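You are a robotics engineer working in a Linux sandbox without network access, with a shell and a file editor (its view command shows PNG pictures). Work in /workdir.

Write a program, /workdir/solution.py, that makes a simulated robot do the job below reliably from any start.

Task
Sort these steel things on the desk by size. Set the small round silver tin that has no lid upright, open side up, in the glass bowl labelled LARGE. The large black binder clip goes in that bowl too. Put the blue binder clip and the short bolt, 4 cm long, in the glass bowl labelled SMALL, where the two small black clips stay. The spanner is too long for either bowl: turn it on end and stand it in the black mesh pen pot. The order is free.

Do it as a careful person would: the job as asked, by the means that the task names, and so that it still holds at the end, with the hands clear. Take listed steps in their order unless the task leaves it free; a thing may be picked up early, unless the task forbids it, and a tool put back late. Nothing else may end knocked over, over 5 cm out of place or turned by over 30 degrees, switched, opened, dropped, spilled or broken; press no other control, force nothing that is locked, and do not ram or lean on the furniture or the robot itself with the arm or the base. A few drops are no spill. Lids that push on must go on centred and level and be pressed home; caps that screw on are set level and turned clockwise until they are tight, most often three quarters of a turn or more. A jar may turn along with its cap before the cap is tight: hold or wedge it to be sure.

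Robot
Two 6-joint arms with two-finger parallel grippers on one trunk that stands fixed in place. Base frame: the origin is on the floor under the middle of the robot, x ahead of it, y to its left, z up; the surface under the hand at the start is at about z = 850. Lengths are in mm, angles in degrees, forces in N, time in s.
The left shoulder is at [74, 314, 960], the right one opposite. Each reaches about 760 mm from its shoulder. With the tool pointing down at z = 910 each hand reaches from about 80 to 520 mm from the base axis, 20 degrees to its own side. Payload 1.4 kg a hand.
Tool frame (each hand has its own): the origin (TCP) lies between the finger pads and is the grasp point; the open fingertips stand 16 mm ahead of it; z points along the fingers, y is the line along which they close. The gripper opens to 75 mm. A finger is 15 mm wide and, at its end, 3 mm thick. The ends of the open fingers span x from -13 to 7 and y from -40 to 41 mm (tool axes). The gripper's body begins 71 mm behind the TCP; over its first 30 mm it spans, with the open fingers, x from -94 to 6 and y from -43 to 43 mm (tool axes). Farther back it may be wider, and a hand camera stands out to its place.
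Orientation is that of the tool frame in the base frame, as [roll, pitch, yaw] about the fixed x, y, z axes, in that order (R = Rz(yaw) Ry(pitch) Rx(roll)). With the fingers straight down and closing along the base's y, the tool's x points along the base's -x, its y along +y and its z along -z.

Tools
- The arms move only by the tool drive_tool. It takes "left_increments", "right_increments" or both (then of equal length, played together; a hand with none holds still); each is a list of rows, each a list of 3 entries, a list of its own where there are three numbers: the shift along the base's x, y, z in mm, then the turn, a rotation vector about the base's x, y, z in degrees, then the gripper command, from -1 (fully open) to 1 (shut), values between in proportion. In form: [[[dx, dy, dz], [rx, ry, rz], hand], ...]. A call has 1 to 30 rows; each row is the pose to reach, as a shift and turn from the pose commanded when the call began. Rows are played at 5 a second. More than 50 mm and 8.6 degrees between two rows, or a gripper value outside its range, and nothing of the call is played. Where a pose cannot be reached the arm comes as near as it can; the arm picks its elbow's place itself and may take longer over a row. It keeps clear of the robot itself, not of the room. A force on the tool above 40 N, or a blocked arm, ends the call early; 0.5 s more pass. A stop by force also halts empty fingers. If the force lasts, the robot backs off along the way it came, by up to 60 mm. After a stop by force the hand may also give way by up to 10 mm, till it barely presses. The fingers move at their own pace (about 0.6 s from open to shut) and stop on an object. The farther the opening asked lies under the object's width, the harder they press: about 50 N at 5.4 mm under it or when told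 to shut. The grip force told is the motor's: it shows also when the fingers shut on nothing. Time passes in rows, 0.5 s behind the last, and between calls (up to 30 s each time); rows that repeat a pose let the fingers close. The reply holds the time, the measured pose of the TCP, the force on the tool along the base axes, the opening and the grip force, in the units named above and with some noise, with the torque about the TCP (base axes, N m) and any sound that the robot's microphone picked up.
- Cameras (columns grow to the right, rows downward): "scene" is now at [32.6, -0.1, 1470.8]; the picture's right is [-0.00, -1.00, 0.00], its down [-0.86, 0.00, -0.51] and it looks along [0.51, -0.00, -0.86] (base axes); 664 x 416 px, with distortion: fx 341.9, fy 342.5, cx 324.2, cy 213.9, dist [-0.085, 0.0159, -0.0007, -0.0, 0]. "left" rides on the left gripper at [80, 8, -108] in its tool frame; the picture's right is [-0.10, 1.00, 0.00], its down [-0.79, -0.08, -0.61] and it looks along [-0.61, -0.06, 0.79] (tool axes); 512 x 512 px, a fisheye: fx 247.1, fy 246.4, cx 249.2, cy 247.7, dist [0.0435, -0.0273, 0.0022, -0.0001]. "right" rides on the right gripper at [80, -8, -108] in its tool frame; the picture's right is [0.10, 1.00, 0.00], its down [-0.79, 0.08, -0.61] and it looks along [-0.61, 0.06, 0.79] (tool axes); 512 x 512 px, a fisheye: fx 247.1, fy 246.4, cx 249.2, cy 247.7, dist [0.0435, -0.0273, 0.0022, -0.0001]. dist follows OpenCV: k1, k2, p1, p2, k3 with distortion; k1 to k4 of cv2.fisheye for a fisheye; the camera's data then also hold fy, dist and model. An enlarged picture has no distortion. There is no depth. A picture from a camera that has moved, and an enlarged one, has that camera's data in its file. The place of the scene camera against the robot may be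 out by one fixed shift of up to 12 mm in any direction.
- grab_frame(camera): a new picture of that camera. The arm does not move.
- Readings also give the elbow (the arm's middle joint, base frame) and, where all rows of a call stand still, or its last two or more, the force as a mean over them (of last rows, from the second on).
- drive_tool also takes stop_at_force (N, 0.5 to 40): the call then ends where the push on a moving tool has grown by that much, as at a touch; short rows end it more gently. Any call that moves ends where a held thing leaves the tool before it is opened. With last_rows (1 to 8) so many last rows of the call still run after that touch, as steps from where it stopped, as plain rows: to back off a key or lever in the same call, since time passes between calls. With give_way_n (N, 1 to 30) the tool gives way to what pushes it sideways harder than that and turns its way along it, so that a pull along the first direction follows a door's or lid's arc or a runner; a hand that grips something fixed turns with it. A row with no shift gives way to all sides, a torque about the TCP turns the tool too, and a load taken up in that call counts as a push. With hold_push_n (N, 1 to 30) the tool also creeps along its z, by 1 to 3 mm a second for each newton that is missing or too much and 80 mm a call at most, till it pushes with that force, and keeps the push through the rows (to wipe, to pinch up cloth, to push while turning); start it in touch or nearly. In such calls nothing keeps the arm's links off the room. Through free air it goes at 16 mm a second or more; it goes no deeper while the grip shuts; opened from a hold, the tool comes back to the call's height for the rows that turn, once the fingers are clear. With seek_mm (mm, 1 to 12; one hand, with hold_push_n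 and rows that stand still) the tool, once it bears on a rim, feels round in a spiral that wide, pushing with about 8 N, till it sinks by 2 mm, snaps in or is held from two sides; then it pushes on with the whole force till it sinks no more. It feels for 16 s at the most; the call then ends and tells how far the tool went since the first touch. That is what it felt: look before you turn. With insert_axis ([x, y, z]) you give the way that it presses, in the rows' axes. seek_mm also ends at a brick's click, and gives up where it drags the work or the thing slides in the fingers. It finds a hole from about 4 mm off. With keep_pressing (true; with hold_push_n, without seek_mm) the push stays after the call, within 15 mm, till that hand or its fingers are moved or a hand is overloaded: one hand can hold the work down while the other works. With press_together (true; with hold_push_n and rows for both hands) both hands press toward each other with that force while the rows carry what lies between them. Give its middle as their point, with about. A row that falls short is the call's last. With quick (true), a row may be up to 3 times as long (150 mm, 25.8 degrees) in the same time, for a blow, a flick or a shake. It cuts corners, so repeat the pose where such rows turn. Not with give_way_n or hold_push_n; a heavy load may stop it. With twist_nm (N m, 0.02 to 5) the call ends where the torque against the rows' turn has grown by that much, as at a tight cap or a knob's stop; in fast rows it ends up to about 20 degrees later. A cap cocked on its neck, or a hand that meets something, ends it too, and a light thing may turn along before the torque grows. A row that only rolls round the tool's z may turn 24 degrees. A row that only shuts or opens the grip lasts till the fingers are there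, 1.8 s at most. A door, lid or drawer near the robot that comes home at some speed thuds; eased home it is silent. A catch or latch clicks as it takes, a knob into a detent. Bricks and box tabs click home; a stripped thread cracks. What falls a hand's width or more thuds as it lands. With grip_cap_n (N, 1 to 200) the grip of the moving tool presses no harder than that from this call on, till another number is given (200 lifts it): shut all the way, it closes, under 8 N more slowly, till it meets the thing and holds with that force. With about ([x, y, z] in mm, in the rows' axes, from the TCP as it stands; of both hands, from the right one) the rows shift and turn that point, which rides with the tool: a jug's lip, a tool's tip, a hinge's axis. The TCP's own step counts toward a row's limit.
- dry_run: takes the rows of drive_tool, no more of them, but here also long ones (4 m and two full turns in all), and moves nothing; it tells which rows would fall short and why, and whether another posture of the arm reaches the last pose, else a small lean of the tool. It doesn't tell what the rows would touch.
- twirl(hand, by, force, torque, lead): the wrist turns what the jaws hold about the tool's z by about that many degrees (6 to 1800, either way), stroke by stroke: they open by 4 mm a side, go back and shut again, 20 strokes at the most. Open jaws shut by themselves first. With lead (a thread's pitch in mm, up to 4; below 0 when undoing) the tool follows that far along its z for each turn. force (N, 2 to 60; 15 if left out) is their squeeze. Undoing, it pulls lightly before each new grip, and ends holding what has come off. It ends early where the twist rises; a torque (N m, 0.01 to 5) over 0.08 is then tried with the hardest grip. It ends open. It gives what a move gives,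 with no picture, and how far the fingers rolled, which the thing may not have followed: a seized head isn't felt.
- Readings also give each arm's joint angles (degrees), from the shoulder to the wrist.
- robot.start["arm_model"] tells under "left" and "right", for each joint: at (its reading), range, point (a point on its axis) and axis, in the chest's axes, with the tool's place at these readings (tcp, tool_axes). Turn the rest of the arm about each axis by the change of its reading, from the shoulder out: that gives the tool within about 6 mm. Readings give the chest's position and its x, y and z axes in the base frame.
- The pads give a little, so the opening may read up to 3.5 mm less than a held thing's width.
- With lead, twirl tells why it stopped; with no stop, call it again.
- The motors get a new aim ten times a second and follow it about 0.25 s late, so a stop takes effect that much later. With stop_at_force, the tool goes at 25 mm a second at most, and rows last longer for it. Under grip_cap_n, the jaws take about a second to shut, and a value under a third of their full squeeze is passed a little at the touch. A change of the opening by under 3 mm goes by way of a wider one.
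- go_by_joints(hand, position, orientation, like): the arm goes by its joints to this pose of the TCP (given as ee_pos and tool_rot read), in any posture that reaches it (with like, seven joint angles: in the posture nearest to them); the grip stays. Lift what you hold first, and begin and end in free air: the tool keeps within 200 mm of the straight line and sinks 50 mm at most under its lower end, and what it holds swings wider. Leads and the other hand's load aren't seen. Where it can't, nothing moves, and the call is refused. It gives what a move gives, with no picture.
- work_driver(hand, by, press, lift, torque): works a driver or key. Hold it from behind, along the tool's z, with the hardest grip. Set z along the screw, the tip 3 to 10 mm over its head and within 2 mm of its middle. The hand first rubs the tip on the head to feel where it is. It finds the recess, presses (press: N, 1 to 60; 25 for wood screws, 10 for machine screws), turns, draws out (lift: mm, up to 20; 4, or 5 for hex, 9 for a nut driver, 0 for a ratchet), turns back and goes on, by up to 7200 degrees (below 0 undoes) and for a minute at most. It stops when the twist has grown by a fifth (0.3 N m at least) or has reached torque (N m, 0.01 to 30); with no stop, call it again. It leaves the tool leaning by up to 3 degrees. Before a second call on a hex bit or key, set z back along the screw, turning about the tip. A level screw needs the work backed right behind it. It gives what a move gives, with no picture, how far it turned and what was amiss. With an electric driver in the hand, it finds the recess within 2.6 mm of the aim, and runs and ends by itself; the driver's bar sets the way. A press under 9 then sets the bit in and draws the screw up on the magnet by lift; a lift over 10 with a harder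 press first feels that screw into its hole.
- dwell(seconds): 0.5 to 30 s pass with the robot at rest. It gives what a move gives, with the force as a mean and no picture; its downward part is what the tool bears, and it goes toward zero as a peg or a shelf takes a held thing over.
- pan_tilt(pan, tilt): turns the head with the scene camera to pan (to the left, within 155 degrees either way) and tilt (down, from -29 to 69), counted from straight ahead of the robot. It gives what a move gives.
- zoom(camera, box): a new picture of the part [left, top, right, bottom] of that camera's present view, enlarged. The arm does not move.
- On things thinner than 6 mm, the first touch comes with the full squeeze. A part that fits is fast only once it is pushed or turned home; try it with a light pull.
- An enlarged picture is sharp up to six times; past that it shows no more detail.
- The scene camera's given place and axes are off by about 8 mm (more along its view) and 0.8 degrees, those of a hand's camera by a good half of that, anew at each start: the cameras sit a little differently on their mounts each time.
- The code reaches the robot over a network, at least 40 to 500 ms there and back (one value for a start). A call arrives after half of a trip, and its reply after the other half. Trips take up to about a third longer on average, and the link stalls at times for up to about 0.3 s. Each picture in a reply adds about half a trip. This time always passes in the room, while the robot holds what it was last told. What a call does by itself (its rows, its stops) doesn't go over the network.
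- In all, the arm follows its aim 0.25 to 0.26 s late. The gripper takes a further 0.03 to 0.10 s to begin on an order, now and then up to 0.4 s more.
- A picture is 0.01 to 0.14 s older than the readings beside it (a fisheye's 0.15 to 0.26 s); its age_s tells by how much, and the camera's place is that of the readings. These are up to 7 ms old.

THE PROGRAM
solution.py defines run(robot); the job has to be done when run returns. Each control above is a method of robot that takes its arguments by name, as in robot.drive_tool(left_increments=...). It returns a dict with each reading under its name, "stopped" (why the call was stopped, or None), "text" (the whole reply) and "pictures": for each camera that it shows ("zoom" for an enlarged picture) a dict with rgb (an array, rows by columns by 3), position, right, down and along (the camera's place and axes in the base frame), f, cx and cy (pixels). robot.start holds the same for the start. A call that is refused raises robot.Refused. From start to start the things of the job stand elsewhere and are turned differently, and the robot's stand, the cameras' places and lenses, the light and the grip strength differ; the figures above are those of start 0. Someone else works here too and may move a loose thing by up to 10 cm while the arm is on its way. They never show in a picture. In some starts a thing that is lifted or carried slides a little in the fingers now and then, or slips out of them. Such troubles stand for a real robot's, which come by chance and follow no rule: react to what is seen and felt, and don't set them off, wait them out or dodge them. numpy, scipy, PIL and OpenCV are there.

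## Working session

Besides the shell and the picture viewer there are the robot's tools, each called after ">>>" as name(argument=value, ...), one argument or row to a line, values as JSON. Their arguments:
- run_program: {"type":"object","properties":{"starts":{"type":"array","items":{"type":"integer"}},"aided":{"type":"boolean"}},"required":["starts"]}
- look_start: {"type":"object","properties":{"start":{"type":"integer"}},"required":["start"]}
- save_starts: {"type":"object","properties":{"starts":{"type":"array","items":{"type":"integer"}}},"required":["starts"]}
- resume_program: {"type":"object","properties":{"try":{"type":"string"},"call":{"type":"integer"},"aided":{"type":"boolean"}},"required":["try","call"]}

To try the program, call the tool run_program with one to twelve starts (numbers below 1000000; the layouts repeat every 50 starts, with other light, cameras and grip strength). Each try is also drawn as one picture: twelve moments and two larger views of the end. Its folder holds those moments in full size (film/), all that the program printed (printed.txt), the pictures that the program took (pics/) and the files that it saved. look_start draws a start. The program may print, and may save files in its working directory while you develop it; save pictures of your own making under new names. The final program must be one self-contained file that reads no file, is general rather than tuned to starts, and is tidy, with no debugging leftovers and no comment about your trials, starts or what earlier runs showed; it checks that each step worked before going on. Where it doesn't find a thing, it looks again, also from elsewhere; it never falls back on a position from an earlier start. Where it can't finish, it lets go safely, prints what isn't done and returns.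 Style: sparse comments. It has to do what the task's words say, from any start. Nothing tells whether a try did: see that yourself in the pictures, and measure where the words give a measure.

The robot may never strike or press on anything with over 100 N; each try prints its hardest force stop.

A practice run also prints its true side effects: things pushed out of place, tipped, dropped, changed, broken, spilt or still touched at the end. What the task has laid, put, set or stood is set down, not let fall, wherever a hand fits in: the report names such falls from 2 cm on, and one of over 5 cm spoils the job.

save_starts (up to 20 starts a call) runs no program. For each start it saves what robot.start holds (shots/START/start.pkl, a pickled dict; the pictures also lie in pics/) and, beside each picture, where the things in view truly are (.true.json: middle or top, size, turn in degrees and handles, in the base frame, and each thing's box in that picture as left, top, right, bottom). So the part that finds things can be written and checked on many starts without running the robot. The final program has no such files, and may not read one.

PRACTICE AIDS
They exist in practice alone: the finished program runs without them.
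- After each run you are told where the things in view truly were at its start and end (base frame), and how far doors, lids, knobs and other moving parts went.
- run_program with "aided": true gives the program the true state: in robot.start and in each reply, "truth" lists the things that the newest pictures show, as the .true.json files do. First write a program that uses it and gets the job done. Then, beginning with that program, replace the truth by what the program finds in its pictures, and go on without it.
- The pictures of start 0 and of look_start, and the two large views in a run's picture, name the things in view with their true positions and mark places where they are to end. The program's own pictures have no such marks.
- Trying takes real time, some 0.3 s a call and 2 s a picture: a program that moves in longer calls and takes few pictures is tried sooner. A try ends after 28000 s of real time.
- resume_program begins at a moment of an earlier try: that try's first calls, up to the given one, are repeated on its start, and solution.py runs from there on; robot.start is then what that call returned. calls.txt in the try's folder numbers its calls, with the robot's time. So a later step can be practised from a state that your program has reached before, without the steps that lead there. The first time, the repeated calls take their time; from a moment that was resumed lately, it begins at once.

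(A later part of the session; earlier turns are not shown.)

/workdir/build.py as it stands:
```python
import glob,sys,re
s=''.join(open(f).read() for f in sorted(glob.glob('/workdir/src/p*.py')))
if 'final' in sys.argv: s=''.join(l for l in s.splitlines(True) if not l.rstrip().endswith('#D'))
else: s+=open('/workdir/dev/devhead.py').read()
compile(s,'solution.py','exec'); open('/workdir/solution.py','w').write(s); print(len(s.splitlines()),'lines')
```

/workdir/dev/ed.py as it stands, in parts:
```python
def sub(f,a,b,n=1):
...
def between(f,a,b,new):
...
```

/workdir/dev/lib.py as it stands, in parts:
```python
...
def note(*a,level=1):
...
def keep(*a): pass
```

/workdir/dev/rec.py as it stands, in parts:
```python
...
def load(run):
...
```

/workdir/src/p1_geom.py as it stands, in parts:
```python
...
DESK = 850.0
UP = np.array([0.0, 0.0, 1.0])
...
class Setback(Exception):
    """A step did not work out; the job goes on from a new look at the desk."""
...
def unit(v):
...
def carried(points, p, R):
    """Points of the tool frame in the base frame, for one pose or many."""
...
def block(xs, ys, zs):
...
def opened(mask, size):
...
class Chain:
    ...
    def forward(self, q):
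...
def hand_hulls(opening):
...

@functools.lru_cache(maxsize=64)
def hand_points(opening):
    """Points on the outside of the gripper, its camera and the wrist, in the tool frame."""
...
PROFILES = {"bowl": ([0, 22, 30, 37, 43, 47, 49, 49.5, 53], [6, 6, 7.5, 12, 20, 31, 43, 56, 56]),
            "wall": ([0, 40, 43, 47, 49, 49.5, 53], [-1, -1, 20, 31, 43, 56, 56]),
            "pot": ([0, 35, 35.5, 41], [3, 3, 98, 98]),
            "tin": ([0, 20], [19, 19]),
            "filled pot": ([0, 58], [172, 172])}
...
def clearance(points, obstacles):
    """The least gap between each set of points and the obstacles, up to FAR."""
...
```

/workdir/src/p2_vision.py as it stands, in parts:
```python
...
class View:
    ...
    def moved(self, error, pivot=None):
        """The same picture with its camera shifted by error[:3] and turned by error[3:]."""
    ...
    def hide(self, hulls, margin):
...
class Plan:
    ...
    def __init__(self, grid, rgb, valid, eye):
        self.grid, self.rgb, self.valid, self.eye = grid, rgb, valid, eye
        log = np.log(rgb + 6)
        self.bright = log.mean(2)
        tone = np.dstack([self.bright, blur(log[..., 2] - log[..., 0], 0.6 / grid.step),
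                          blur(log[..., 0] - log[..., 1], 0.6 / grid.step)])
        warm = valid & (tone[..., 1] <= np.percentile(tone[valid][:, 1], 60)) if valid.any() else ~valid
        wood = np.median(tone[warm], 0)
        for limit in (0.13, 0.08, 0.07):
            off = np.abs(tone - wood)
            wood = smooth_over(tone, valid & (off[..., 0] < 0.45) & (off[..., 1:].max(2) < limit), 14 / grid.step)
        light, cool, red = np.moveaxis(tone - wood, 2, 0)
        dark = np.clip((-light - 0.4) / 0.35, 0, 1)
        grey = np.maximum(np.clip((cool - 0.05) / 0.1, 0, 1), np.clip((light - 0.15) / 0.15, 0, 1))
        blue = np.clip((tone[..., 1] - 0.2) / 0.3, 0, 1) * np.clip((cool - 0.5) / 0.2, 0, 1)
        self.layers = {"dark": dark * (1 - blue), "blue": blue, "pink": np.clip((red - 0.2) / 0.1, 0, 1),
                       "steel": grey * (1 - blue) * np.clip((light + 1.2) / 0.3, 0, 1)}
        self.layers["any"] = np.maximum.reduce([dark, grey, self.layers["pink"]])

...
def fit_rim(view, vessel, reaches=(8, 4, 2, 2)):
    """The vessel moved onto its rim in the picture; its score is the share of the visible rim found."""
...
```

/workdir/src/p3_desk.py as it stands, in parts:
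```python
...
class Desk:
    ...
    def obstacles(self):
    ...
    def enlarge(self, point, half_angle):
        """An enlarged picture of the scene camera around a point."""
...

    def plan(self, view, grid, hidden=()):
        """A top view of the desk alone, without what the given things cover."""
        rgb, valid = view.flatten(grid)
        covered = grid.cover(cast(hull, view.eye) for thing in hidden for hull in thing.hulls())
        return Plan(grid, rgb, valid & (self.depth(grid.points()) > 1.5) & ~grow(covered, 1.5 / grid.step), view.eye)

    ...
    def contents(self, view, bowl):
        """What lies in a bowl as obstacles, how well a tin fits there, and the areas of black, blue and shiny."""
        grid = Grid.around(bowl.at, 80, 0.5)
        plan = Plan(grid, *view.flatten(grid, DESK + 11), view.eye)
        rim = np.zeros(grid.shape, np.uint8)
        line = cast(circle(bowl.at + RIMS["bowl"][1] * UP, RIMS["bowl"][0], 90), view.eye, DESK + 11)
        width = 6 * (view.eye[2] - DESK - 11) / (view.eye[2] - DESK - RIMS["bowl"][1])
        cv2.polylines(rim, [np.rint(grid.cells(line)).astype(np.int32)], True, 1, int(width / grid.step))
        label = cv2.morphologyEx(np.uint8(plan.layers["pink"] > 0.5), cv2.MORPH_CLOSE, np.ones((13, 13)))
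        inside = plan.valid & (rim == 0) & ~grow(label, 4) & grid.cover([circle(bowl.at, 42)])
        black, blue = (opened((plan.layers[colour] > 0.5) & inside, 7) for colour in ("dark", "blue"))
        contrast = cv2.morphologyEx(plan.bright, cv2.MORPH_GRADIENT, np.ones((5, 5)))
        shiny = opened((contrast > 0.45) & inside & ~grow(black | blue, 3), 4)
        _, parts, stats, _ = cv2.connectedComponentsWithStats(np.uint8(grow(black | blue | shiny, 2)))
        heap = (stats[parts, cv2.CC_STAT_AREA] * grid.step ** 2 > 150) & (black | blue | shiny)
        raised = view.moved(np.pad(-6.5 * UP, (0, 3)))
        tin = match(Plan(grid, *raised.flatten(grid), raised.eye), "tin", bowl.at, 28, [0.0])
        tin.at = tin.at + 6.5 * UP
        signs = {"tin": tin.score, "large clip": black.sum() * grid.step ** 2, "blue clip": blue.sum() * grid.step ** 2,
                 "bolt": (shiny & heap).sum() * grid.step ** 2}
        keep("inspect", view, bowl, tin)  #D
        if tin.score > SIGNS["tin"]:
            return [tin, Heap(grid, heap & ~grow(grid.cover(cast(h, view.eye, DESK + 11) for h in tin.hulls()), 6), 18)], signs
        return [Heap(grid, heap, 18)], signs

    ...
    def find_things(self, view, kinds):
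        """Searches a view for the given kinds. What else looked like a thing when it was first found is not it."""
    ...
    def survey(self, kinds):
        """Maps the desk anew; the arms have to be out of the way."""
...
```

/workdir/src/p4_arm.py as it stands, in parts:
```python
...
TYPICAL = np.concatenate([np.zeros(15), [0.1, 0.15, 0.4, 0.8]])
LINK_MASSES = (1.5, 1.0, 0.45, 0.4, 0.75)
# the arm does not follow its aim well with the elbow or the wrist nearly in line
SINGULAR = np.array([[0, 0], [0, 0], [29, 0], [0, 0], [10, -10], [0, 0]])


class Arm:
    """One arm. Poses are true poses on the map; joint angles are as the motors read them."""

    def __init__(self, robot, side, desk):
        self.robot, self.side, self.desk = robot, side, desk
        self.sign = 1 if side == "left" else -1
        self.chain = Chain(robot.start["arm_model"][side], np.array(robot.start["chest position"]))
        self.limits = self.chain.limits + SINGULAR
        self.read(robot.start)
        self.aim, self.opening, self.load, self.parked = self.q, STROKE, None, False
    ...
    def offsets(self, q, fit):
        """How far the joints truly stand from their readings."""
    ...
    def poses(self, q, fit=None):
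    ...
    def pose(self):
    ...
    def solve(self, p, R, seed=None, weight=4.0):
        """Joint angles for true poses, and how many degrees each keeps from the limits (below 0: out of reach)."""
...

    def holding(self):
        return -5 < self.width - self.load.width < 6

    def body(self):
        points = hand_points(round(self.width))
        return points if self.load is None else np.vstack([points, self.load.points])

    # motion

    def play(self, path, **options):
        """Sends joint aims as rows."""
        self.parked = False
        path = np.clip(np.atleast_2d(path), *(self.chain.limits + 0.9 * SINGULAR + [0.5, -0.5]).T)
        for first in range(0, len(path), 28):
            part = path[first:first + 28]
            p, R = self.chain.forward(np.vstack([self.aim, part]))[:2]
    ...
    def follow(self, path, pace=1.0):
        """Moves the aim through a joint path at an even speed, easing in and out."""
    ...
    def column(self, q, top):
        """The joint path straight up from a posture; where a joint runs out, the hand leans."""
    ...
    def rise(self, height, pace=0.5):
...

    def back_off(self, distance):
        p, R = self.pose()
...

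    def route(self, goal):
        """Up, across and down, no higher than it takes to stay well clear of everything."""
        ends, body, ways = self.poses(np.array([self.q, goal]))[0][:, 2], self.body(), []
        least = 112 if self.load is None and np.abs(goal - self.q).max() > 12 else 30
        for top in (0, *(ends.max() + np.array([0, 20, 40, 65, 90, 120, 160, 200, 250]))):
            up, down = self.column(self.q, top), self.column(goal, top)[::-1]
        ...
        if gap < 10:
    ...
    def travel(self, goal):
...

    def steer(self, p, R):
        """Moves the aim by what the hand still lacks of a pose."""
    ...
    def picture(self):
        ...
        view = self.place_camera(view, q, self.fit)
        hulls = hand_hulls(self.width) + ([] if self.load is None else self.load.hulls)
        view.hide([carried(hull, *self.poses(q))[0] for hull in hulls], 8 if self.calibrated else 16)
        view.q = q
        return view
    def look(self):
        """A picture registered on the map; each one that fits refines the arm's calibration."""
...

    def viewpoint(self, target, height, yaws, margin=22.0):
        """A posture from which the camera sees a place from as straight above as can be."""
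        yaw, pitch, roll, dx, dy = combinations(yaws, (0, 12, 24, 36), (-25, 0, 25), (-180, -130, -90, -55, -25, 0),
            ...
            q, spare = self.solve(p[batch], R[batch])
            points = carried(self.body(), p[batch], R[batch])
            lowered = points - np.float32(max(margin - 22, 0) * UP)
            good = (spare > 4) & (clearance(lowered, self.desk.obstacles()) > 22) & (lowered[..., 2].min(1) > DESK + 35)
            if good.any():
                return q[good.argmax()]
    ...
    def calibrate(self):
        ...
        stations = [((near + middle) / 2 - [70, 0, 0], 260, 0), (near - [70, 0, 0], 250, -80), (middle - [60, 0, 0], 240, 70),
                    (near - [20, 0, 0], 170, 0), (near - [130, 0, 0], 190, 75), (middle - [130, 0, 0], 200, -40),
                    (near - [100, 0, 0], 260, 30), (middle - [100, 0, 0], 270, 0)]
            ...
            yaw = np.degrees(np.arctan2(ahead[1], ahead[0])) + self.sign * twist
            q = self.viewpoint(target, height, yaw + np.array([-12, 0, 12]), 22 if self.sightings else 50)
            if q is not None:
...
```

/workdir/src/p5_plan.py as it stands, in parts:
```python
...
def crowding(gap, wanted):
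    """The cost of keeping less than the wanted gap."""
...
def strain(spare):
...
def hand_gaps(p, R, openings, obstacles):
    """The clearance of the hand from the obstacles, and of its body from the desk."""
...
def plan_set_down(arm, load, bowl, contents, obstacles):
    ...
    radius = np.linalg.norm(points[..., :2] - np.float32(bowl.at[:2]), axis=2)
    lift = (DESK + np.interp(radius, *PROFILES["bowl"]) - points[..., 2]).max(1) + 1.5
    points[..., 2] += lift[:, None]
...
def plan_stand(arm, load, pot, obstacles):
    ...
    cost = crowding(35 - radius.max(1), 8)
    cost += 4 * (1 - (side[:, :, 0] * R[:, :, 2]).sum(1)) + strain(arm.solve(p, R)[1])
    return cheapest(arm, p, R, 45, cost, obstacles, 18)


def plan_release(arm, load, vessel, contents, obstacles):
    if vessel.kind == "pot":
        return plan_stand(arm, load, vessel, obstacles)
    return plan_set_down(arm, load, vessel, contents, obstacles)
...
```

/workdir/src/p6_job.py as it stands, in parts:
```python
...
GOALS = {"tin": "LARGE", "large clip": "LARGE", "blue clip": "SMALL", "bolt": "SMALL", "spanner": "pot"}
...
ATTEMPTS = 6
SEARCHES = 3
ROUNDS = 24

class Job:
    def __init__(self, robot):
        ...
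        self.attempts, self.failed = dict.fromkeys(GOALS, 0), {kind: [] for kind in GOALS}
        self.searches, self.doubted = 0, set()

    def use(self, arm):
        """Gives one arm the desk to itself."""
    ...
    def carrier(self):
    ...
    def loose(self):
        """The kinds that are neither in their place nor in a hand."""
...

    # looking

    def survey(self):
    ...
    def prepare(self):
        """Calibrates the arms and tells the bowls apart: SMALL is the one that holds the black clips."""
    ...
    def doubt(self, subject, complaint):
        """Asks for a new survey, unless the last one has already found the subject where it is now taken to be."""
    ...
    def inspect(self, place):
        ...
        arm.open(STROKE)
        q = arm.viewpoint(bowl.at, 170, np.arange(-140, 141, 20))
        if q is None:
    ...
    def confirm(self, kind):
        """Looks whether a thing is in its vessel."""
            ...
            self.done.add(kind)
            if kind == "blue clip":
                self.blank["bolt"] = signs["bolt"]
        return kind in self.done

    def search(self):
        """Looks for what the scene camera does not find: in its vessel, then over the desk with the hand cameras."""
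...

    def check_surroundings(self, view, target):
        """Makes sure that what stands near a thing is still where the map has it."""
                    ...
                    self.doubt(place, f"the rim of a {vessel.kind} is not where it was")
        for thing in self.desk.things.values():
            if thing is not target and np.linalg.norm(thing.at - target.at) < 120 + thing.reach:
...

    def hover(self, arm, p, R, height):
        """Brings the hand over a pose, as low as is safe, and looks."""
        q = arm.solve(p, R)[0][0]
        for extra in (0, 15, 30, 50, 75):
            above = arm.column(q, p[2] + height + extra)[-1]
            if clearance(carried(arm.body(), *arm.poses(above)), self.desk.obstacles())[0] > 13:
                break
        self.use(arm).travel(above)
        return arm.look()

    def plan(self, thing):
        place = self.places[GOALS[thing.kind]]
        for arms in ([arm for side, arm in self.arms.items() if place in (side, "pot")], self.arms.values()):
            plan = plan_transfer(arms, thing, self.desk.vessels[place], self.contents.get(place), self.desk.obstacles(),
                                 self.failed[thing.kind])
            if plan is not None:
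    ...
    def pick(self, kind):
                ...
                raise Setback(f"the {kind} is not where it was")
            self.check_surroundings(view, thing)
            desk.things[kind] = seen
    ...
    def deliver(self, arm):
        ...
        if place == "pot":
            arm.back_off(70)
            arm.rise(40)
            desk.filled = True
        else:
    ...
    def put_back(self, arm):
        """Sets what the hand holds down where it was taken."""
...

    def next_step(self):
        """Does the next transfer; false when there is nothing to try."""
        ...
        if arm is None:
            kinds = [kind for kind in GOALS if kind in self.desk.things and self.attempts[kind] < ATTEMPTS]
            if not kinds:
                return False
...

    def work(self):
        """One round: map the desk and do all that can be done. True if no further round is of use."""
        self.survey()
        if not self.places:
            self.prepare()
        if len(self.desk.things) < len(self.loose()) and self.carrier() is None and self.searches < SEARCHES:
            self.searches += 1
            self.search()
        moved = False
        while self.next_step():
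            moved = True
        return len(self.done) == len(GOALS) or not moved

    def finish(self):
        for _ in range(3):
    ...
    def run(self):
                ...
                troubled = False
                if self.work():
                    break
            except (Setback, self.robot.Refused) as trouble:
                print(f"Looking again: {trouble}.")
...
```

```bash
cd /workdir; cp -r src src_008; cat dev/devhead.py dev/ed.py dev/lib.py dev/kv.py; grep -h ' near ' runs/008_start*/dev.txt | grep -e left -e right -e pot | awk '{print $(NF-2), $(NF-1), $NF}' | sort | tr '\n' ';'
```

```text
# ---- development only
import pickle, time, traceback, os
_LOG = open('dev.txt', 'w'); _KEPT = []; _REC = []; _T0 = time.process_time()
np.set_printoptions(linewidth=200, suppress=True, precision=1)
def note(*a, level=1):
    print(('#%d ' % len(_REC)) + ' ' * 6 * (level - 1), *a, file=_LOG, flush=True)
def describe(m):
    a = Rotation.from_matrix(m.R @ DOWNWARD).as_euler('ZXY', degrees=True)
    return 'c%.0f ypr(%.0f %.0f %.0f) o%.0f' % (m.cost, a[0], -a[2], a[1], m.opening) + (' gap%.0f' % m.gap if hasattr(m, 'gap') else '') + (' ' + str(np.array(m.info)) if hasattr(m, 'info') else '')
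def keep(tag, view, *more):
    v = copy.copy(view); v.rgb = cv2.imencode('.png', np.clip(view.rgb + 0.0, 0, 255).round().astype(np.uint8))[1]; v.bright = None; v.blind = np.packbits(v.blind > 0)
    _KEPT.append((tag, len(_REC), vars(v), [vars(m) if isinstance(m, Thing) else None for m in more]))
def truth_check(job):
    note('survey', {k: v.at[:2].round().tolist() for k, v in job.desk.vessels.items()}, {k: (v.at[:2].round().tolist(), round(float(v.yaw)), round(v.score, 2)) for k, v in job.desk.things.items()})
class Recorder:
    def __init__(s, robot):
        s.r = robot; s.start = robot.start; s.Refused = robot.Refused
        import builtins
        def pr(*a, **k):
            builtins.print(*a, **k)
            if 'file' not in k: builtins.print('#%d !!' % len(_REC), *a, file=_LOG, flush=True)
        globals()['print'] = pr
    def __getattr__(s, name):
        def call(**k):
            try: r = getattr(s.r, name)(**k)
            except s.Refused as e:
                _REC.append((name, k, str(e))); raise
            c = {a: b for a, b in r.items() if a != 'pictures'}
            c['pictures'] = {a: {**p, 'rgb': cv2.imencode('.png', p['rgb'])[1]} for a, p in r.get('pictures', {}).items()}
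            _REC.append((name, k, c)); return r
        return call
    def finish(s):
        note('cpu', round(time.process_time() - _T0), 'clock', [r[2].get('clock') for r in _REC if isinstance(r[2], dict) and 'clock' in r[2]][-1])
        pickle.dump((s.start, _REC, _KEPT), open('rec.pkl', 'wb'))
_run = run
def run(robot):
    try: _run(robot)
    except Exception:
        note(traceback.format_exc()); pickle.dump((robot.start, _REC, _KEPT), open('rec.pkl', 'wb')); raise
def sub(f,a,b,n=1):
    f='/workdir/src/'+[x for x in __import__('os').listdir('/workdir/src') if x.startswith(f)][0]
    s=open(f).read(); assert s.count(a)>=1,(f,a); assert n==0 or s.count(a)==n,(f,a,s.count(a)); open(f,'w').write(s.replace(a,b))
def between(f,a,b,new):
    f='/workdir/src/'+[x for x in __import__('os').listdir('/workdir/src') if x.startswith(f)][0]
    s=open(f).read(); i=s.index(a); j=len(s) if b is None else s.index(b,i); open(f,'w').write(s[:i]+new+s[j:])
import sys,glob,pickle,time
sys.path.insert(0,'/workdir')
from mont import montage
for _f in sorted(glob.glob('/workdir/src/p*.py')):
    exec(compile(open(_f).read(),_f,'exec'))
np.set_printoptions(linewidth=200,suppress=True,precision=1)
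NAMES={'tin':'silver disc tin','large clip':'large binder clip','blue clip':'blue binder clip','bolt':'small bolt','spanner':'spanner','pot':'pen pot','bowl':'glass bowl'}
def show(plan,things=(),scale=1,img=None):
    im=np.clip(plan.rgb[...,::-1],0,255).astype(np.uint8).copy() if img is None else img
    im[~plan.valid]=im[~plan.valid]//2
    im=cv2.resize(im,None,fx=scale,fy=scale,interpolation=cv2.INTER_CUBIC)
    for t in things:
        hs=[circle(t.at+RIMS[t.kind][1]*UP,RIMS[t.kind][0],48)] if t.kind in RIMS else t.hulls()
        for h in hs:
            c=(plan.grid.cells(cast(h,plan.eye))+.5)*scale-.5
            cv2.polylines(im,[cv2.convexHull(np.round(c*16).astype(np.int32))],True,(0,255,0),1,cv2.LINE_AA,4)
    return np.ascontiguousarray(im.transpose(1,0,2)[::-1,::-1])
def note(*a,level=1):
    if level<=LEVEL: print(*a)
LEVEL=1
def unkeep(d):
    v=View.__new__(View); v.__dict__.update(d); v.rgb=cv2.imdecode(d['rgb'],1); v.bright=np.log(v.rgb.mean(2,dtype=np.float32)+8)
    v.blind=np.unpackbits(d['blind'])[:v.bright.size].reshape(v.bright.shape); return v
def unthing(d):
    t=Thing.__new__(Thing); t.__dict__.update(d); return t
def tile(ims,cols,name,size=None):
    if size: ims=[cv2.resize(i,size,interpolation=cv2.INTER_AREA) for i in ims]
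    h=max(i.shape[0] for i in ims); w=max(i.shape[1] for i in ims); rows=-(-len(ims)//cols)
    out=np.zeros((rows*h,cols*w,3),np.uint8)
    for k,i in enumerate(ims): out[k//cols*h:k//cols*h+i.shape[0],k%cols*w:k%cols*w+i.shape[1]]=i if i.ndim==3 else i[...,None]
    cv2.imwrite('/workdir/v/'+name,out)
def label(im,t):
    im=np.ascontiguousarray(im); cv2.putText(im,t,(3,14),0,0.5,(0,0,0),3); cv2.putText(im,t,(3,14),0,0.5,(0,255,255),1); return im
def keep(*a): pass
from lib import *
from rec import load
ims=[]
tag0=sys.argv[1]
for run in sys.argv[3:]:
    run,*ns=run.split(':')
    st,rec,kept=load(run)
    for tag,n,d,th in kept:
        if tag==tag0 and (not ns or str(n) in ns):
            v=unkeep(d)
            if tag=='inspect':
                g=Grid.around(th[0]['at'],62,0.4); im=show(Plan(g,*v.flatten(g,DESK+11),v.eye))
            elif tag=='hover':
                t=unthing(th[0]); g=Grid.around(t.at,max(t.reach+15,45),max(t.reach+15,45)/150); im=show(Plan(g,*v.flatten(g),v.eye),[t])
            else: im=v.rgb[...,::-1].copy(); im=cv2.resize(im,None,fx=480/im.shape[1],fy=480/im.shape[1],interpolation=cv2.INTER_AREA)
            ims.append(label(im,'%s #%d'%(run.replace('_start','_'),n)))
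tile(ims,int(sys.argv[2]),'a.png')
right 0.84 1.0;right 1.0 0.24;
```

```bash
cd /workdir; cat > /tmp/e1.py <<'EOF'
import sys; sys.path.insert(0,'dev')
from ed import *
# hand model: camera hull
sub('p1','''@functools.lru_cache(maxsize=64)
def hand_points''','''CAMERA_HULL = block((0, 101), (-20, 20), (-97, -129))


@functools.lru_cache(maxsize=64)
def hand_points''')
# blue relative to the wood
sub('p2','''blue = np.clip((tone[..., 1] - 0.2) / 0.3, 0, 1) * np.clip((cool - 0.5) / 0.2, 0, 1)''',
 '''blue = np.clip((cool + red - 0.28) / 0.14, 0, 1) * np.clip((cool - 0.42) / 0.16, 0, 1)''')
sub('p3','''black, blue = (opened((plan.layers[colour] > 0.5) & inside, 7) for colour in ("dark", "blue"))''',
 '''black, blue = (opened((plan.layers[colour] > 0.5) & inside, size) for colour, size in (("dark", 7), ("blue", 4)))''')
# arm
between('p4','    def back_off(self','    def route(self','''    def back_off(self):
        """Draws the open fingers back and up from a thing that stands between them."""
        p, R = self.pose()
        self.follow(self.solve(p + retreat(R), R, self.q, 1.0)[0] + self.aim - self.q, 0.3)

''')
sub('p4','''class Arm:
''','''def retreat(R):
    """The shifts by which the hand leaves a standing thing."""
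    return np.array([up * UP - back * R[..., 2] for back, up in ((10, 4), (20, 9), (30, 16), (36, 30), (40, 55))])


class Arm:
''')
sub('p4','''        least = 112 if self.load is None''','''        least = CRUISE if self.load is None''')
sub('p4','''SINGULAR = np''','''SINGULAR = np''')
sub('p4','''LINK_MASSES = (1.5, 1.0, 0.45, 0.4, 0.75)
''','''LINK_MASSES = (1.5, 1.0, 0.45, 0.4, 0.75)
CRUISE = 112
''')
sub('p4','''        hulls = hand_hulls(self.width) + ([] if self.load is None else self.load.hulls)
        view.hide([carried(hull, *self.poses(q))[0] for hull in hulls], 8 if self.calibrated else 16)
''','''        view.hide(self.hulls(q), 8 if self.calibrated else 16)
''')
sub('p4','''    # motion
''','''    def hulls(self, q):
        """The hand and its load as convex parts on the map."""
        hulls = hand_hulls(self.width) + ([] if self.load is None else self.load.hulls)
        return [carried(hull, *self.poses(q))[0] for hull in hulls]

    def outline(self):
        """The whole arm as convex parts on the map."""
        pivots = self.chain.forward(self.q + self.offsets(self.q, self.fit))[2][0] + self.fit[6:9]
        girth = block(*[(-42, 42)] * 3)
        links = [np.vstack([a + girth, b + girth]) for a, b in zip(pivots[1:-1], pivots[2:])]
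        return [*links, carried(CAMERA_HULL, *self.pose()), *self.hulls(self.q)]

    # motion
''')
sub('p4','''    def viewpoint(self, target, height, yaws, margin=22.0):
        """A posture from which the camera sees a place from as straight above as can be."""''',
'''    def viewpoint(self, target, height, yaws, margin=0.0):
        """A posture, higher than the vessels, from which the camera sees a place from as straight above as can be."""''')
sub('p4','''            points = carried(self.body(), p[batch], R[batch])
            lowered = points - np.float32(max(margin - 22, 0) * UP)
            good = (spare > 4) & (clearance(lowered, self.desk.obstacles()) > 22) & (lowered[..., 2].min(1) > DESK + 35)
''','''            points = carried(self.body(), p[batch] - margin * UP, R[batch])
            good = (spare > 4) & (clearance(points, self.desk.obstacles()) > 12) & (points[..., 2].min(1) > DESK + CRUISE)
''')
sub('p4','''(near - [20, 0, 0], 170, 0), (near - [130, 0, 0], 190, 75), (middle - [130, 0, 0], 200, -40),''',
'''(near - [20, 0, 0], 205, 0), (near - [130, 0, 0], 205, 75), (middle - [130, 0, 0], 205, -40),''')
sub('p4','''22 if self.sightings else 50)''','''0 if self.sightings else 28)''')
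# planning
sub('p5','''    lift = (DESK + np.interp(radius, *PROFILES["bowl"])''','''    lift = (DESK + np.interp(radius + 2, *PROFILES["bowl"])''')
sub('p5','''    cost += 4 * (1 - (side[:, :, 0] * R[:, :, 2]).sum(1)) + strain(arm.solve(p, R)[1])
    return cheapest''','''    cost += 4 * (1 - (side[:, :, 0] * R[:, :, 2]).sum(1)) + strain(arm.solve(p, R)[1])
    hiding = R[:, :, 2] @ unit((pot.at - arm.desk.view.eye) * [1, 1, 0])
    cost += 40 * np.maximum(hiding - 0.65, 0)
    viable = cost < 500
    p, R, cost = p[viable], R[viable], cost[viable]
    cost += crowding(np.min([hand_gaps(p + shift, R, 45, obstacles) for shift in retreat(R)[1:4]], 0), 12)
    return cheapest''')
# job
sub('p6','ROUNDS = 24','ROUNDS = 30')
sub('p6','arm.viewpoint(bowl.at, 170,','arm.viewpoint(bowl.at, 200,')
sub('p6','''            if kind == "blue clip":
                self.blank["bolt"] = signs["bolt"]
''','''            for other in {"tin": ["large clip"], "blue clip": ["bolt"]}.get(kind, ()):
                self.blank[other] = signs[other]
''')
between('p6','    def check_surroundings(','        for thing in self.desk.things.values():','''    def check_vessels(self, arm):
        """Makes sure, by the scene camera and by the hand's, that the vessels are still where the map has them."""
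        desk = self.desk
        hand = arm.look()
        scene = desk.enlarge(np.mean([vessel.at for vessel in desk.vessels.values()], 0) + 60 * UP, 0.42).moved(desk.error)
        scene.hide(arm.outline(), 6)
        keep("check", scene, *desk.vessels.values())  #D
        for place, vessel in desk.vessels.items():
            steep = unit(vessel.at + vessel.height * UP - hand.eye)[2] < -0.5
            fits = [fit for fit in (fit_rim(view, vessel) for view in [scene, hand][:1 + steep]) if fit.seen > 0.3]
            note("  vessel", place, steep, [(round(f.score, 2), round(f.seen, 2), round(np.linalg.norm(f.at - vessel.at), 1)) for f in fits])  #D
            if fits and max(fit.score for fit in fits) < 0.33:
                self.doubt(place, f"the rim of a {vessel.kind} is not where it was")

    def check_neighbours(self, view, target):
        """Makes sure that what lies near a thing is still where the map has it."""
''')
sub('p6','self.check_surroundings(view, thing)','self.check_neighbours(view, thing)')
between('p6','    def hover(','    def plan(self','''    def hover(self, arm, p, R, height):
        """Brings the hand over a pose, first above the vessels and then as low as is safe, and looks."""
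        q = arm.solve(p, R)[0][0]
        for extra in (0, 15, 30, 50, 75):
            low = arm.column(q, p[2] + height + extra)[-1]
            points = carried(arm.body(), *arm.poses(low))
            if clearance(points, self.desk.obstacles())[0] > 13:
                break
        high = arm.column(low, p[2] + height + extra + DESK + CRUISE - points[..., 2].min())[-1]
        self.use(arm).travel(high)
        self.check_vessels(arm)
        arm.descend(low)
        return arm.look()

''')
sub('p4','''    def steer(self, p, R):''','''    def descend(self, goal):
        down = self.column(goal, self.pose()[0][2])[::-1]
        self.follow(down + (self.aim - self.q) / 2, 0.5)

    def steer(self, p, R):''')
sub('p6','''            arm.back_off(70)
            arm.rise(40)
''','''            arm.back_off()
            arm.rise(25)
''')
between('p6','    def work(self):','    def finish(self):','''    def work(self):
        """One round: map the desk and move one thing. True if no further round is of use."""
        self.survey()
        if not self.places:
            self.prepare()
            self.survey()
        if self.carrier() is None and not self.at_hand() and self.searches < SEARCHES:
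            self.searches += 1
            self.search()
            if not self.at_hand():
                return len(self.done) == len(GOALS)
        return not self.next_step() or len(self.done) == len(GOALS)

''')
sub('p6','''            kinds = [kind for kind in GOALS if kind in self.desk.things and self.attempts[kind] < ATTEMPTS]
''','''            kinds = self.at_hand()
''')
sub('p6','''    # looking
''','''    def at_hand(self):
        """The kinds that are on the map and still worth a try."""
        return [kind for kind in GOALS if kind in self.desk.things and self.attempts[kind] < ATTEMPTS]

    # looking
''')
EOF
python3 /tmp/e1.py && python3 build.py; cat dev/t3.py; cat dev/t8.py; cat dev/t7.py | head -30
```

```text
1763 lines
from lib import *
import json
class R_: pass
def layout(s):
    st=pickle.load(open(f'shots/{s}/start.pkl','rb')); th={}
    for c in ['scene','left','right']:
        for t in json.load(open(f'shots/{s}/pics/000_{c}.true.json'))['things']:
            if 'centre' in t: th[(t['name'],tuple(t['centre']))]=t
    r=R_(); r.start=st; d=Desk(r)
    b=sorted([t['centre'][:2] for t in th.values() if t['name']=='glass bowl'],key=lambda c:c[1])
    if len(b)<2: return None
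    d.vessels={'right':Thing('bowl',[*b[0],850]),'left':Thing('bowl',[*b[1],850])}
    for t in th.values():
        for k,n in NAMES.items():
            if t['name']==n and k!='bowl':
                x=Thing(k,[*t['centre'][:2],850],t['yaw']+(90 if 'clip' in k else 0))
                (d.vessels if k=='pot' else d.things)[k]=x
    return d,[Arm(r,side,d) for side in('left','right')]
def ypr(R):
    a=Rotation.from_matrix(R@DOWNWARD).as_euler('ZXY',degrees=True); return (round(a[0]),round(-a[2]),round(a[1]))
if __name__=='__main__':
  for s in map(int,sys.argv[1:]):
    L=layout(s)
    if L is None: continue
    d,arms=L; rng=np.random.default_rng(s); inside={'left':[],'right':[],'pot':[]}
    b=d.vessels['right']; g=Grid.around(b.at,60,.5); a=rng.uniform(0,360)
    inside['right'].append(Heap(g,g.cover([Thing('tin',b.at,a).placed(block((6,28),(-17,17),[0]))]),17))
    print('--',s,{k:v.at[:2].astype(int).tolist() for k,v in d.vessels.items()})
    for k,v in (('tin','left'),('large clip','left'),('blue clip','right'),('bolt','right'),('spanner','pot')):
        if k not in d.things: continue
        t0=time.time(); th=d.things[k]
        try:
            arm,g_,r=plan_transfer(arms if v=='pot' else [arms[v=='right']],th,d.vessels[v],inside[v],d.obstacles(),[])
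            print(f'{k:10s}',arm.side[0],'g %4.0f'%g_.cost,ypr(g_.R),g_.opening,'r %4.0f'%r.cost,ypr(r.R),'gap %.0f'%r.gap,*[float(x).__round__(1) for x in getattr(r,'info',())],'t %.1f'%(time.time()-t0))
            c=r.p+r.R@g_.load.centre; ax=r.R@g_.load.axes[:,0]
            inside[v].append(Thing(k,[c[0],c[1],856],np.degrees(np.arctan2(ax[1],ax[0]))))
        except TypeError as e: print(k,'FAIL',th.at,th.yaw)
        del d.things[k]
from lib import *
from rec import load
out={}
for s in range(1,7):
  st,rec,kept=load('008_start%d'%s)
  first=True
  for tag,n,dd,th in kept:
    if tag=='hover' or (tag=='survey' and first):
        first&=tag!='survey'
        v=unkeep(dd)
        for t in th:
            t=unthing(t)
            if t.kind in RIMS: continue
            g=Grid.around(t.at,t.reach+30,0.7); rgb,valid=v.flatten(g); lg=np.log(rgb+6)
            m=g.cover(cast(t.placed(h),v.eye) for h in SHAPES[t.kind].parts); w=valid&~grow(m,10)
            c=blur(lg[...,2]-lg[...,0],0.9); c-=np.median(c[w]); b=blur(lg[...,2]-lg[...,1],0.9); b-=np.median(b[w])
            m&=valid
            if t.kind=='blue clip': m=~grow(~m,2); pc=(20,50)
            else: pc=(90,99)
            out.setdefault(t.kind,[]).append((s,tag[0],*np.percentile(c[m],pc).round(2).tolist(),*np.percentile(b[m],pc).round(2).tolist()))
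for k,v in out.items():
    print(k); print('   ','; '.join('%d%s %.2f %.2f|%.2f %.2f'%x for x in v))
from lib import *
from rec import load
ims=[]
for run,ns in (('008_start6',(232,343)),('008_start2',(107,205))):
  st,rec,kept=load(run)
  for tag,n,dd,th in kept:
    if tag=='inspect' and n in ns:
        v=unkeep(dd); g=Grid.around(th[0]['at'],80,0.5); p=Plan(g,*v.flatten(g,DESK+11),v.eye)
        ims.append(show(p))
        for k in('blue','dark','pink','steel'): ims.append(label(show(p,img=cv2.cvtColor(np.uint8(p.layers[k]*255),cv2.COLOR_GRAY2BGR)),k))
        b=(p.rgb[...,2]-p.rgb[...,0]); i=np.unravel_index(blur(b,3).argmax(),b.shape); print(p.rgb[i],np.median(p.rgb[p.valid],0))
tile(ims,5,'a.png',(280,280))
```

```bash
cd /workdir; cat > /tmp/e2.py <<'EOF'
import sys; sys.path.insert(0,'dev')
from ed import *
between('p6','    def at_hand(self):','    # looking','''    def pending(self):
        """The kinds that are still worth a try, those that were not found last."""
        return sorted((kind for kind in self.loose() if self.attempts[kind] < ATTEMPTS and self.misses[kind] < SEARCHES),
                      key=self.misses.get)

''')
sub('p6','self.searches, self.doubted = 0, set()','self.misses, self.doubted = dict.fromkeys(GOALS, 0), set()')
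between('p6','    def search(self):','    def check_vessels(','''    def search(self, kind):
        """Looks for what the scene camera does not find: in its vessel, then over the desk with the hand cameras."""
        desk = self.desk
        if self.confirm(kind):
            return
        for side in sorted(self.arms, key=lambda side: side != self.places[GOALS[kind]]):
            arm, bowl = self.arms[side], desk.vessels[side].at
            out = np.array([0, 130 * arm.sign, 0])
            for target in (bowl + out / 3 + [60, 0, 0], desk.vessels["pot"].at + [60, 0, 0], bowl + out - [90, 0, 0], bowl - [130, 0, 0]):
                q = arm.viewpoint(target, 240, np.arange(-140, 141, 20))
                if q is not None:
                    self.use(arm).travel(q)
                    desk.find_things(arm.look(), [kind])
                    if kind in desk.things:
                        return
        self.misses[kind] += 1

''')
between('p6','    def next_step(self):','    def finish(self):','''    def work(self):
        """One round: map the desk and move one thing."""
        self.survey()
        if not self.places:
            self.prepare()
            self.survey()
        arm = self.carrier()
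        kind = arm.load.kind if arm else self.pending()[0]
        if arm is None and kind not in self.desk.things:
            self.search(kind)
            if kind not in self.desk.things:
                return
        self.attempts[kind] += 1
        if arm is None:
            self.pick(kind)
        elif self.attempts[kind] % 3 == 0:
            self.failed[kind].append(arm.load.source[1])
            self.put_back(arm)
            raise Setback(f"the {kind} needs another grip")
        self.deliver(self.carrier())

''')
sub('p6','''                if self.work():
                    break
''','''                if self.carrier() is None and not self.pending():
                    break
                self.work()
''')
EOF
python3 /tmp/e2.py && python3 build.py; sed -i 's/    d.vessels={/    d.view=R_(); d.view.eye=np.array([32,0,1470.]); d.vessels={/' dev/t3.py; python3 dev/t3.py 0 1 2 3 4 5 6 7 8 9 10 11 12 13 14 15 16 17 18 19 | grep -e '^--' -e spanner -e FAIL
```

```text
1758 lines
-- 0 {'right': [541, -74], 'left': [548, 189], 'pot': [503, 60]}
spanner    l g    0 (-88, 8, 0) 40.6 r    0 (-60, 93, 0) gap 19 t 0.8
-- 1 {'right': [540, -270], 'left': [549, 126], 'pot': [570, -10]}
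spanner    l g    0 (70, 8, 0) 40.6 r    5 (-40, 93, 2) gap 22 t 0.8
-- 2 {'right': [530, -229], 'left': [613, 110], 'pot': [613, -45]}
spanner    r g    4 (-66, 8, 5) 40.6 r    3 (40, 87, 2) gap 24 t 1.3
-- 3 {'right': [578, -250], 'left': [594, 156], 'pot': [626, 6]}
spanner    l g    0 (-115, 8, 0) 40.6 r    4 (-40, 87, -2) gap 20 t 0.9
-- 4 {'right': [660, -234], 'left': [650, 170], 'pot': [634, 23]}
spanner    l g    3 (90, -10, 0) 40.6 r    0 (-60, 75, 0) gap 22 t 1.1
-- 5 {'right': [524, -163], 'left': [534, 82], 'pot': [560, -30]}
spanner    r g    0 (82, 8, 0) 40.6 r    7 (40, 94, -4) gap 16 t 1.0
-- 6 {'right': [581, -201], 'left': [570, 112], 'pot': [622, -29]}
spanner    r g    0 (-63, 8, 0) 40.6 r    3 (40, 87, 2) gap 24 t 0.8
-- 7 {'right': [519, -60], 'left': [570, 242], 'pot': [495, 102]}
spanner    l g    0 (-96, 8, 0) 40.6 r    0 (-60, 87, 0) gap 20 t 0.7
-- 8 {'right': [643, -197], 'left': [600, 262], 'pot': [588, 43]}
spanner    l g    0 (-115, 8, 0) 40.6 r    0 (-60, 93, 0) gap 19 t 0.9
-- 9 {'right': [535, -181], 'left': [550, 155], 'pot': [566, -49]}
spanner    r g    1 (85, 16, 0) 40.6 r    7 (30, 95, 0) gap 20 t 1.2
-- 10 {'right': [580, -247], 'left': [621, 245], 'pot': [539, 65]}
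spanner    r g    0 (-91, 8, 0) 40.6 r    0 (90, 93, 0) gap 19 t 0.8
-- 11 {'right': [538, -176], 'left': [577, 115], 'pot': [600, -17]}
spanner    l g    1 (-87, 16, 0) 40.6 r    9 (-30, 95, 0) gap 20 t 1.1
-- 12 {'right': [659, -263], 'left': [576, 231], 'pot': [515, 23]}
spanner    l g    1 (-88, 8, 0) 32.6 r    0 (-60, 93, 0) gap 19 t 1.1
-- 13 {'right': [543, -58], 'left': [536, 186], 'pot': [539, 70]}
spanner    l g    0 (-82, 8, 0) 40.6 r    3 (-40, 87, 4) gap 18 t 0.8
-- 14 {'right': [591, -309], 'left': [515, 112], 'pot': [566, -61]}
spanner    r g    1 (154, 0, 0) 40.6 r    0 (60, 85, 0) gap 25 t 0.9
-- 15 {'right': [615, -236], 'left': [567, 166], 'pot': [619, -72]}
spanner    r g    0 (-75, 8, 0) 40.6 r    0 (50, 93, -1) gap 25 t 0.9
-- 16 {'right': [528, -260], 'left': [520, 106], 'pot': [580, -86]}
spanner    r g    1 (70, 16, 0) 40.6 r    0 (40, 95, 2) gap 19 t 0.9
-- 17 {'right': [606, -268], 'left': [573, 293], 'pot': [606, -21]}
spanner    r g    1 (-88, 0, 0) 40.6 r    0 (60, 85, 0) gap 25 t 0.9
-- 18 {'right': [584, -174], 'left': [619, 156], 'pot': [623, -3]}
spanner    l g    0 (71, 8, 0) 40.6 r    0 (-50, 87, 2) gap 20 t 0.8
-- 19 {'right': [514, -254], 'left': [543, 225], 'pot': [494, -33]}
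spanner    r g    0 (-65, 8, 0) 40.6 r    0 (60, 93, 0) gap 25 t 0.8
```

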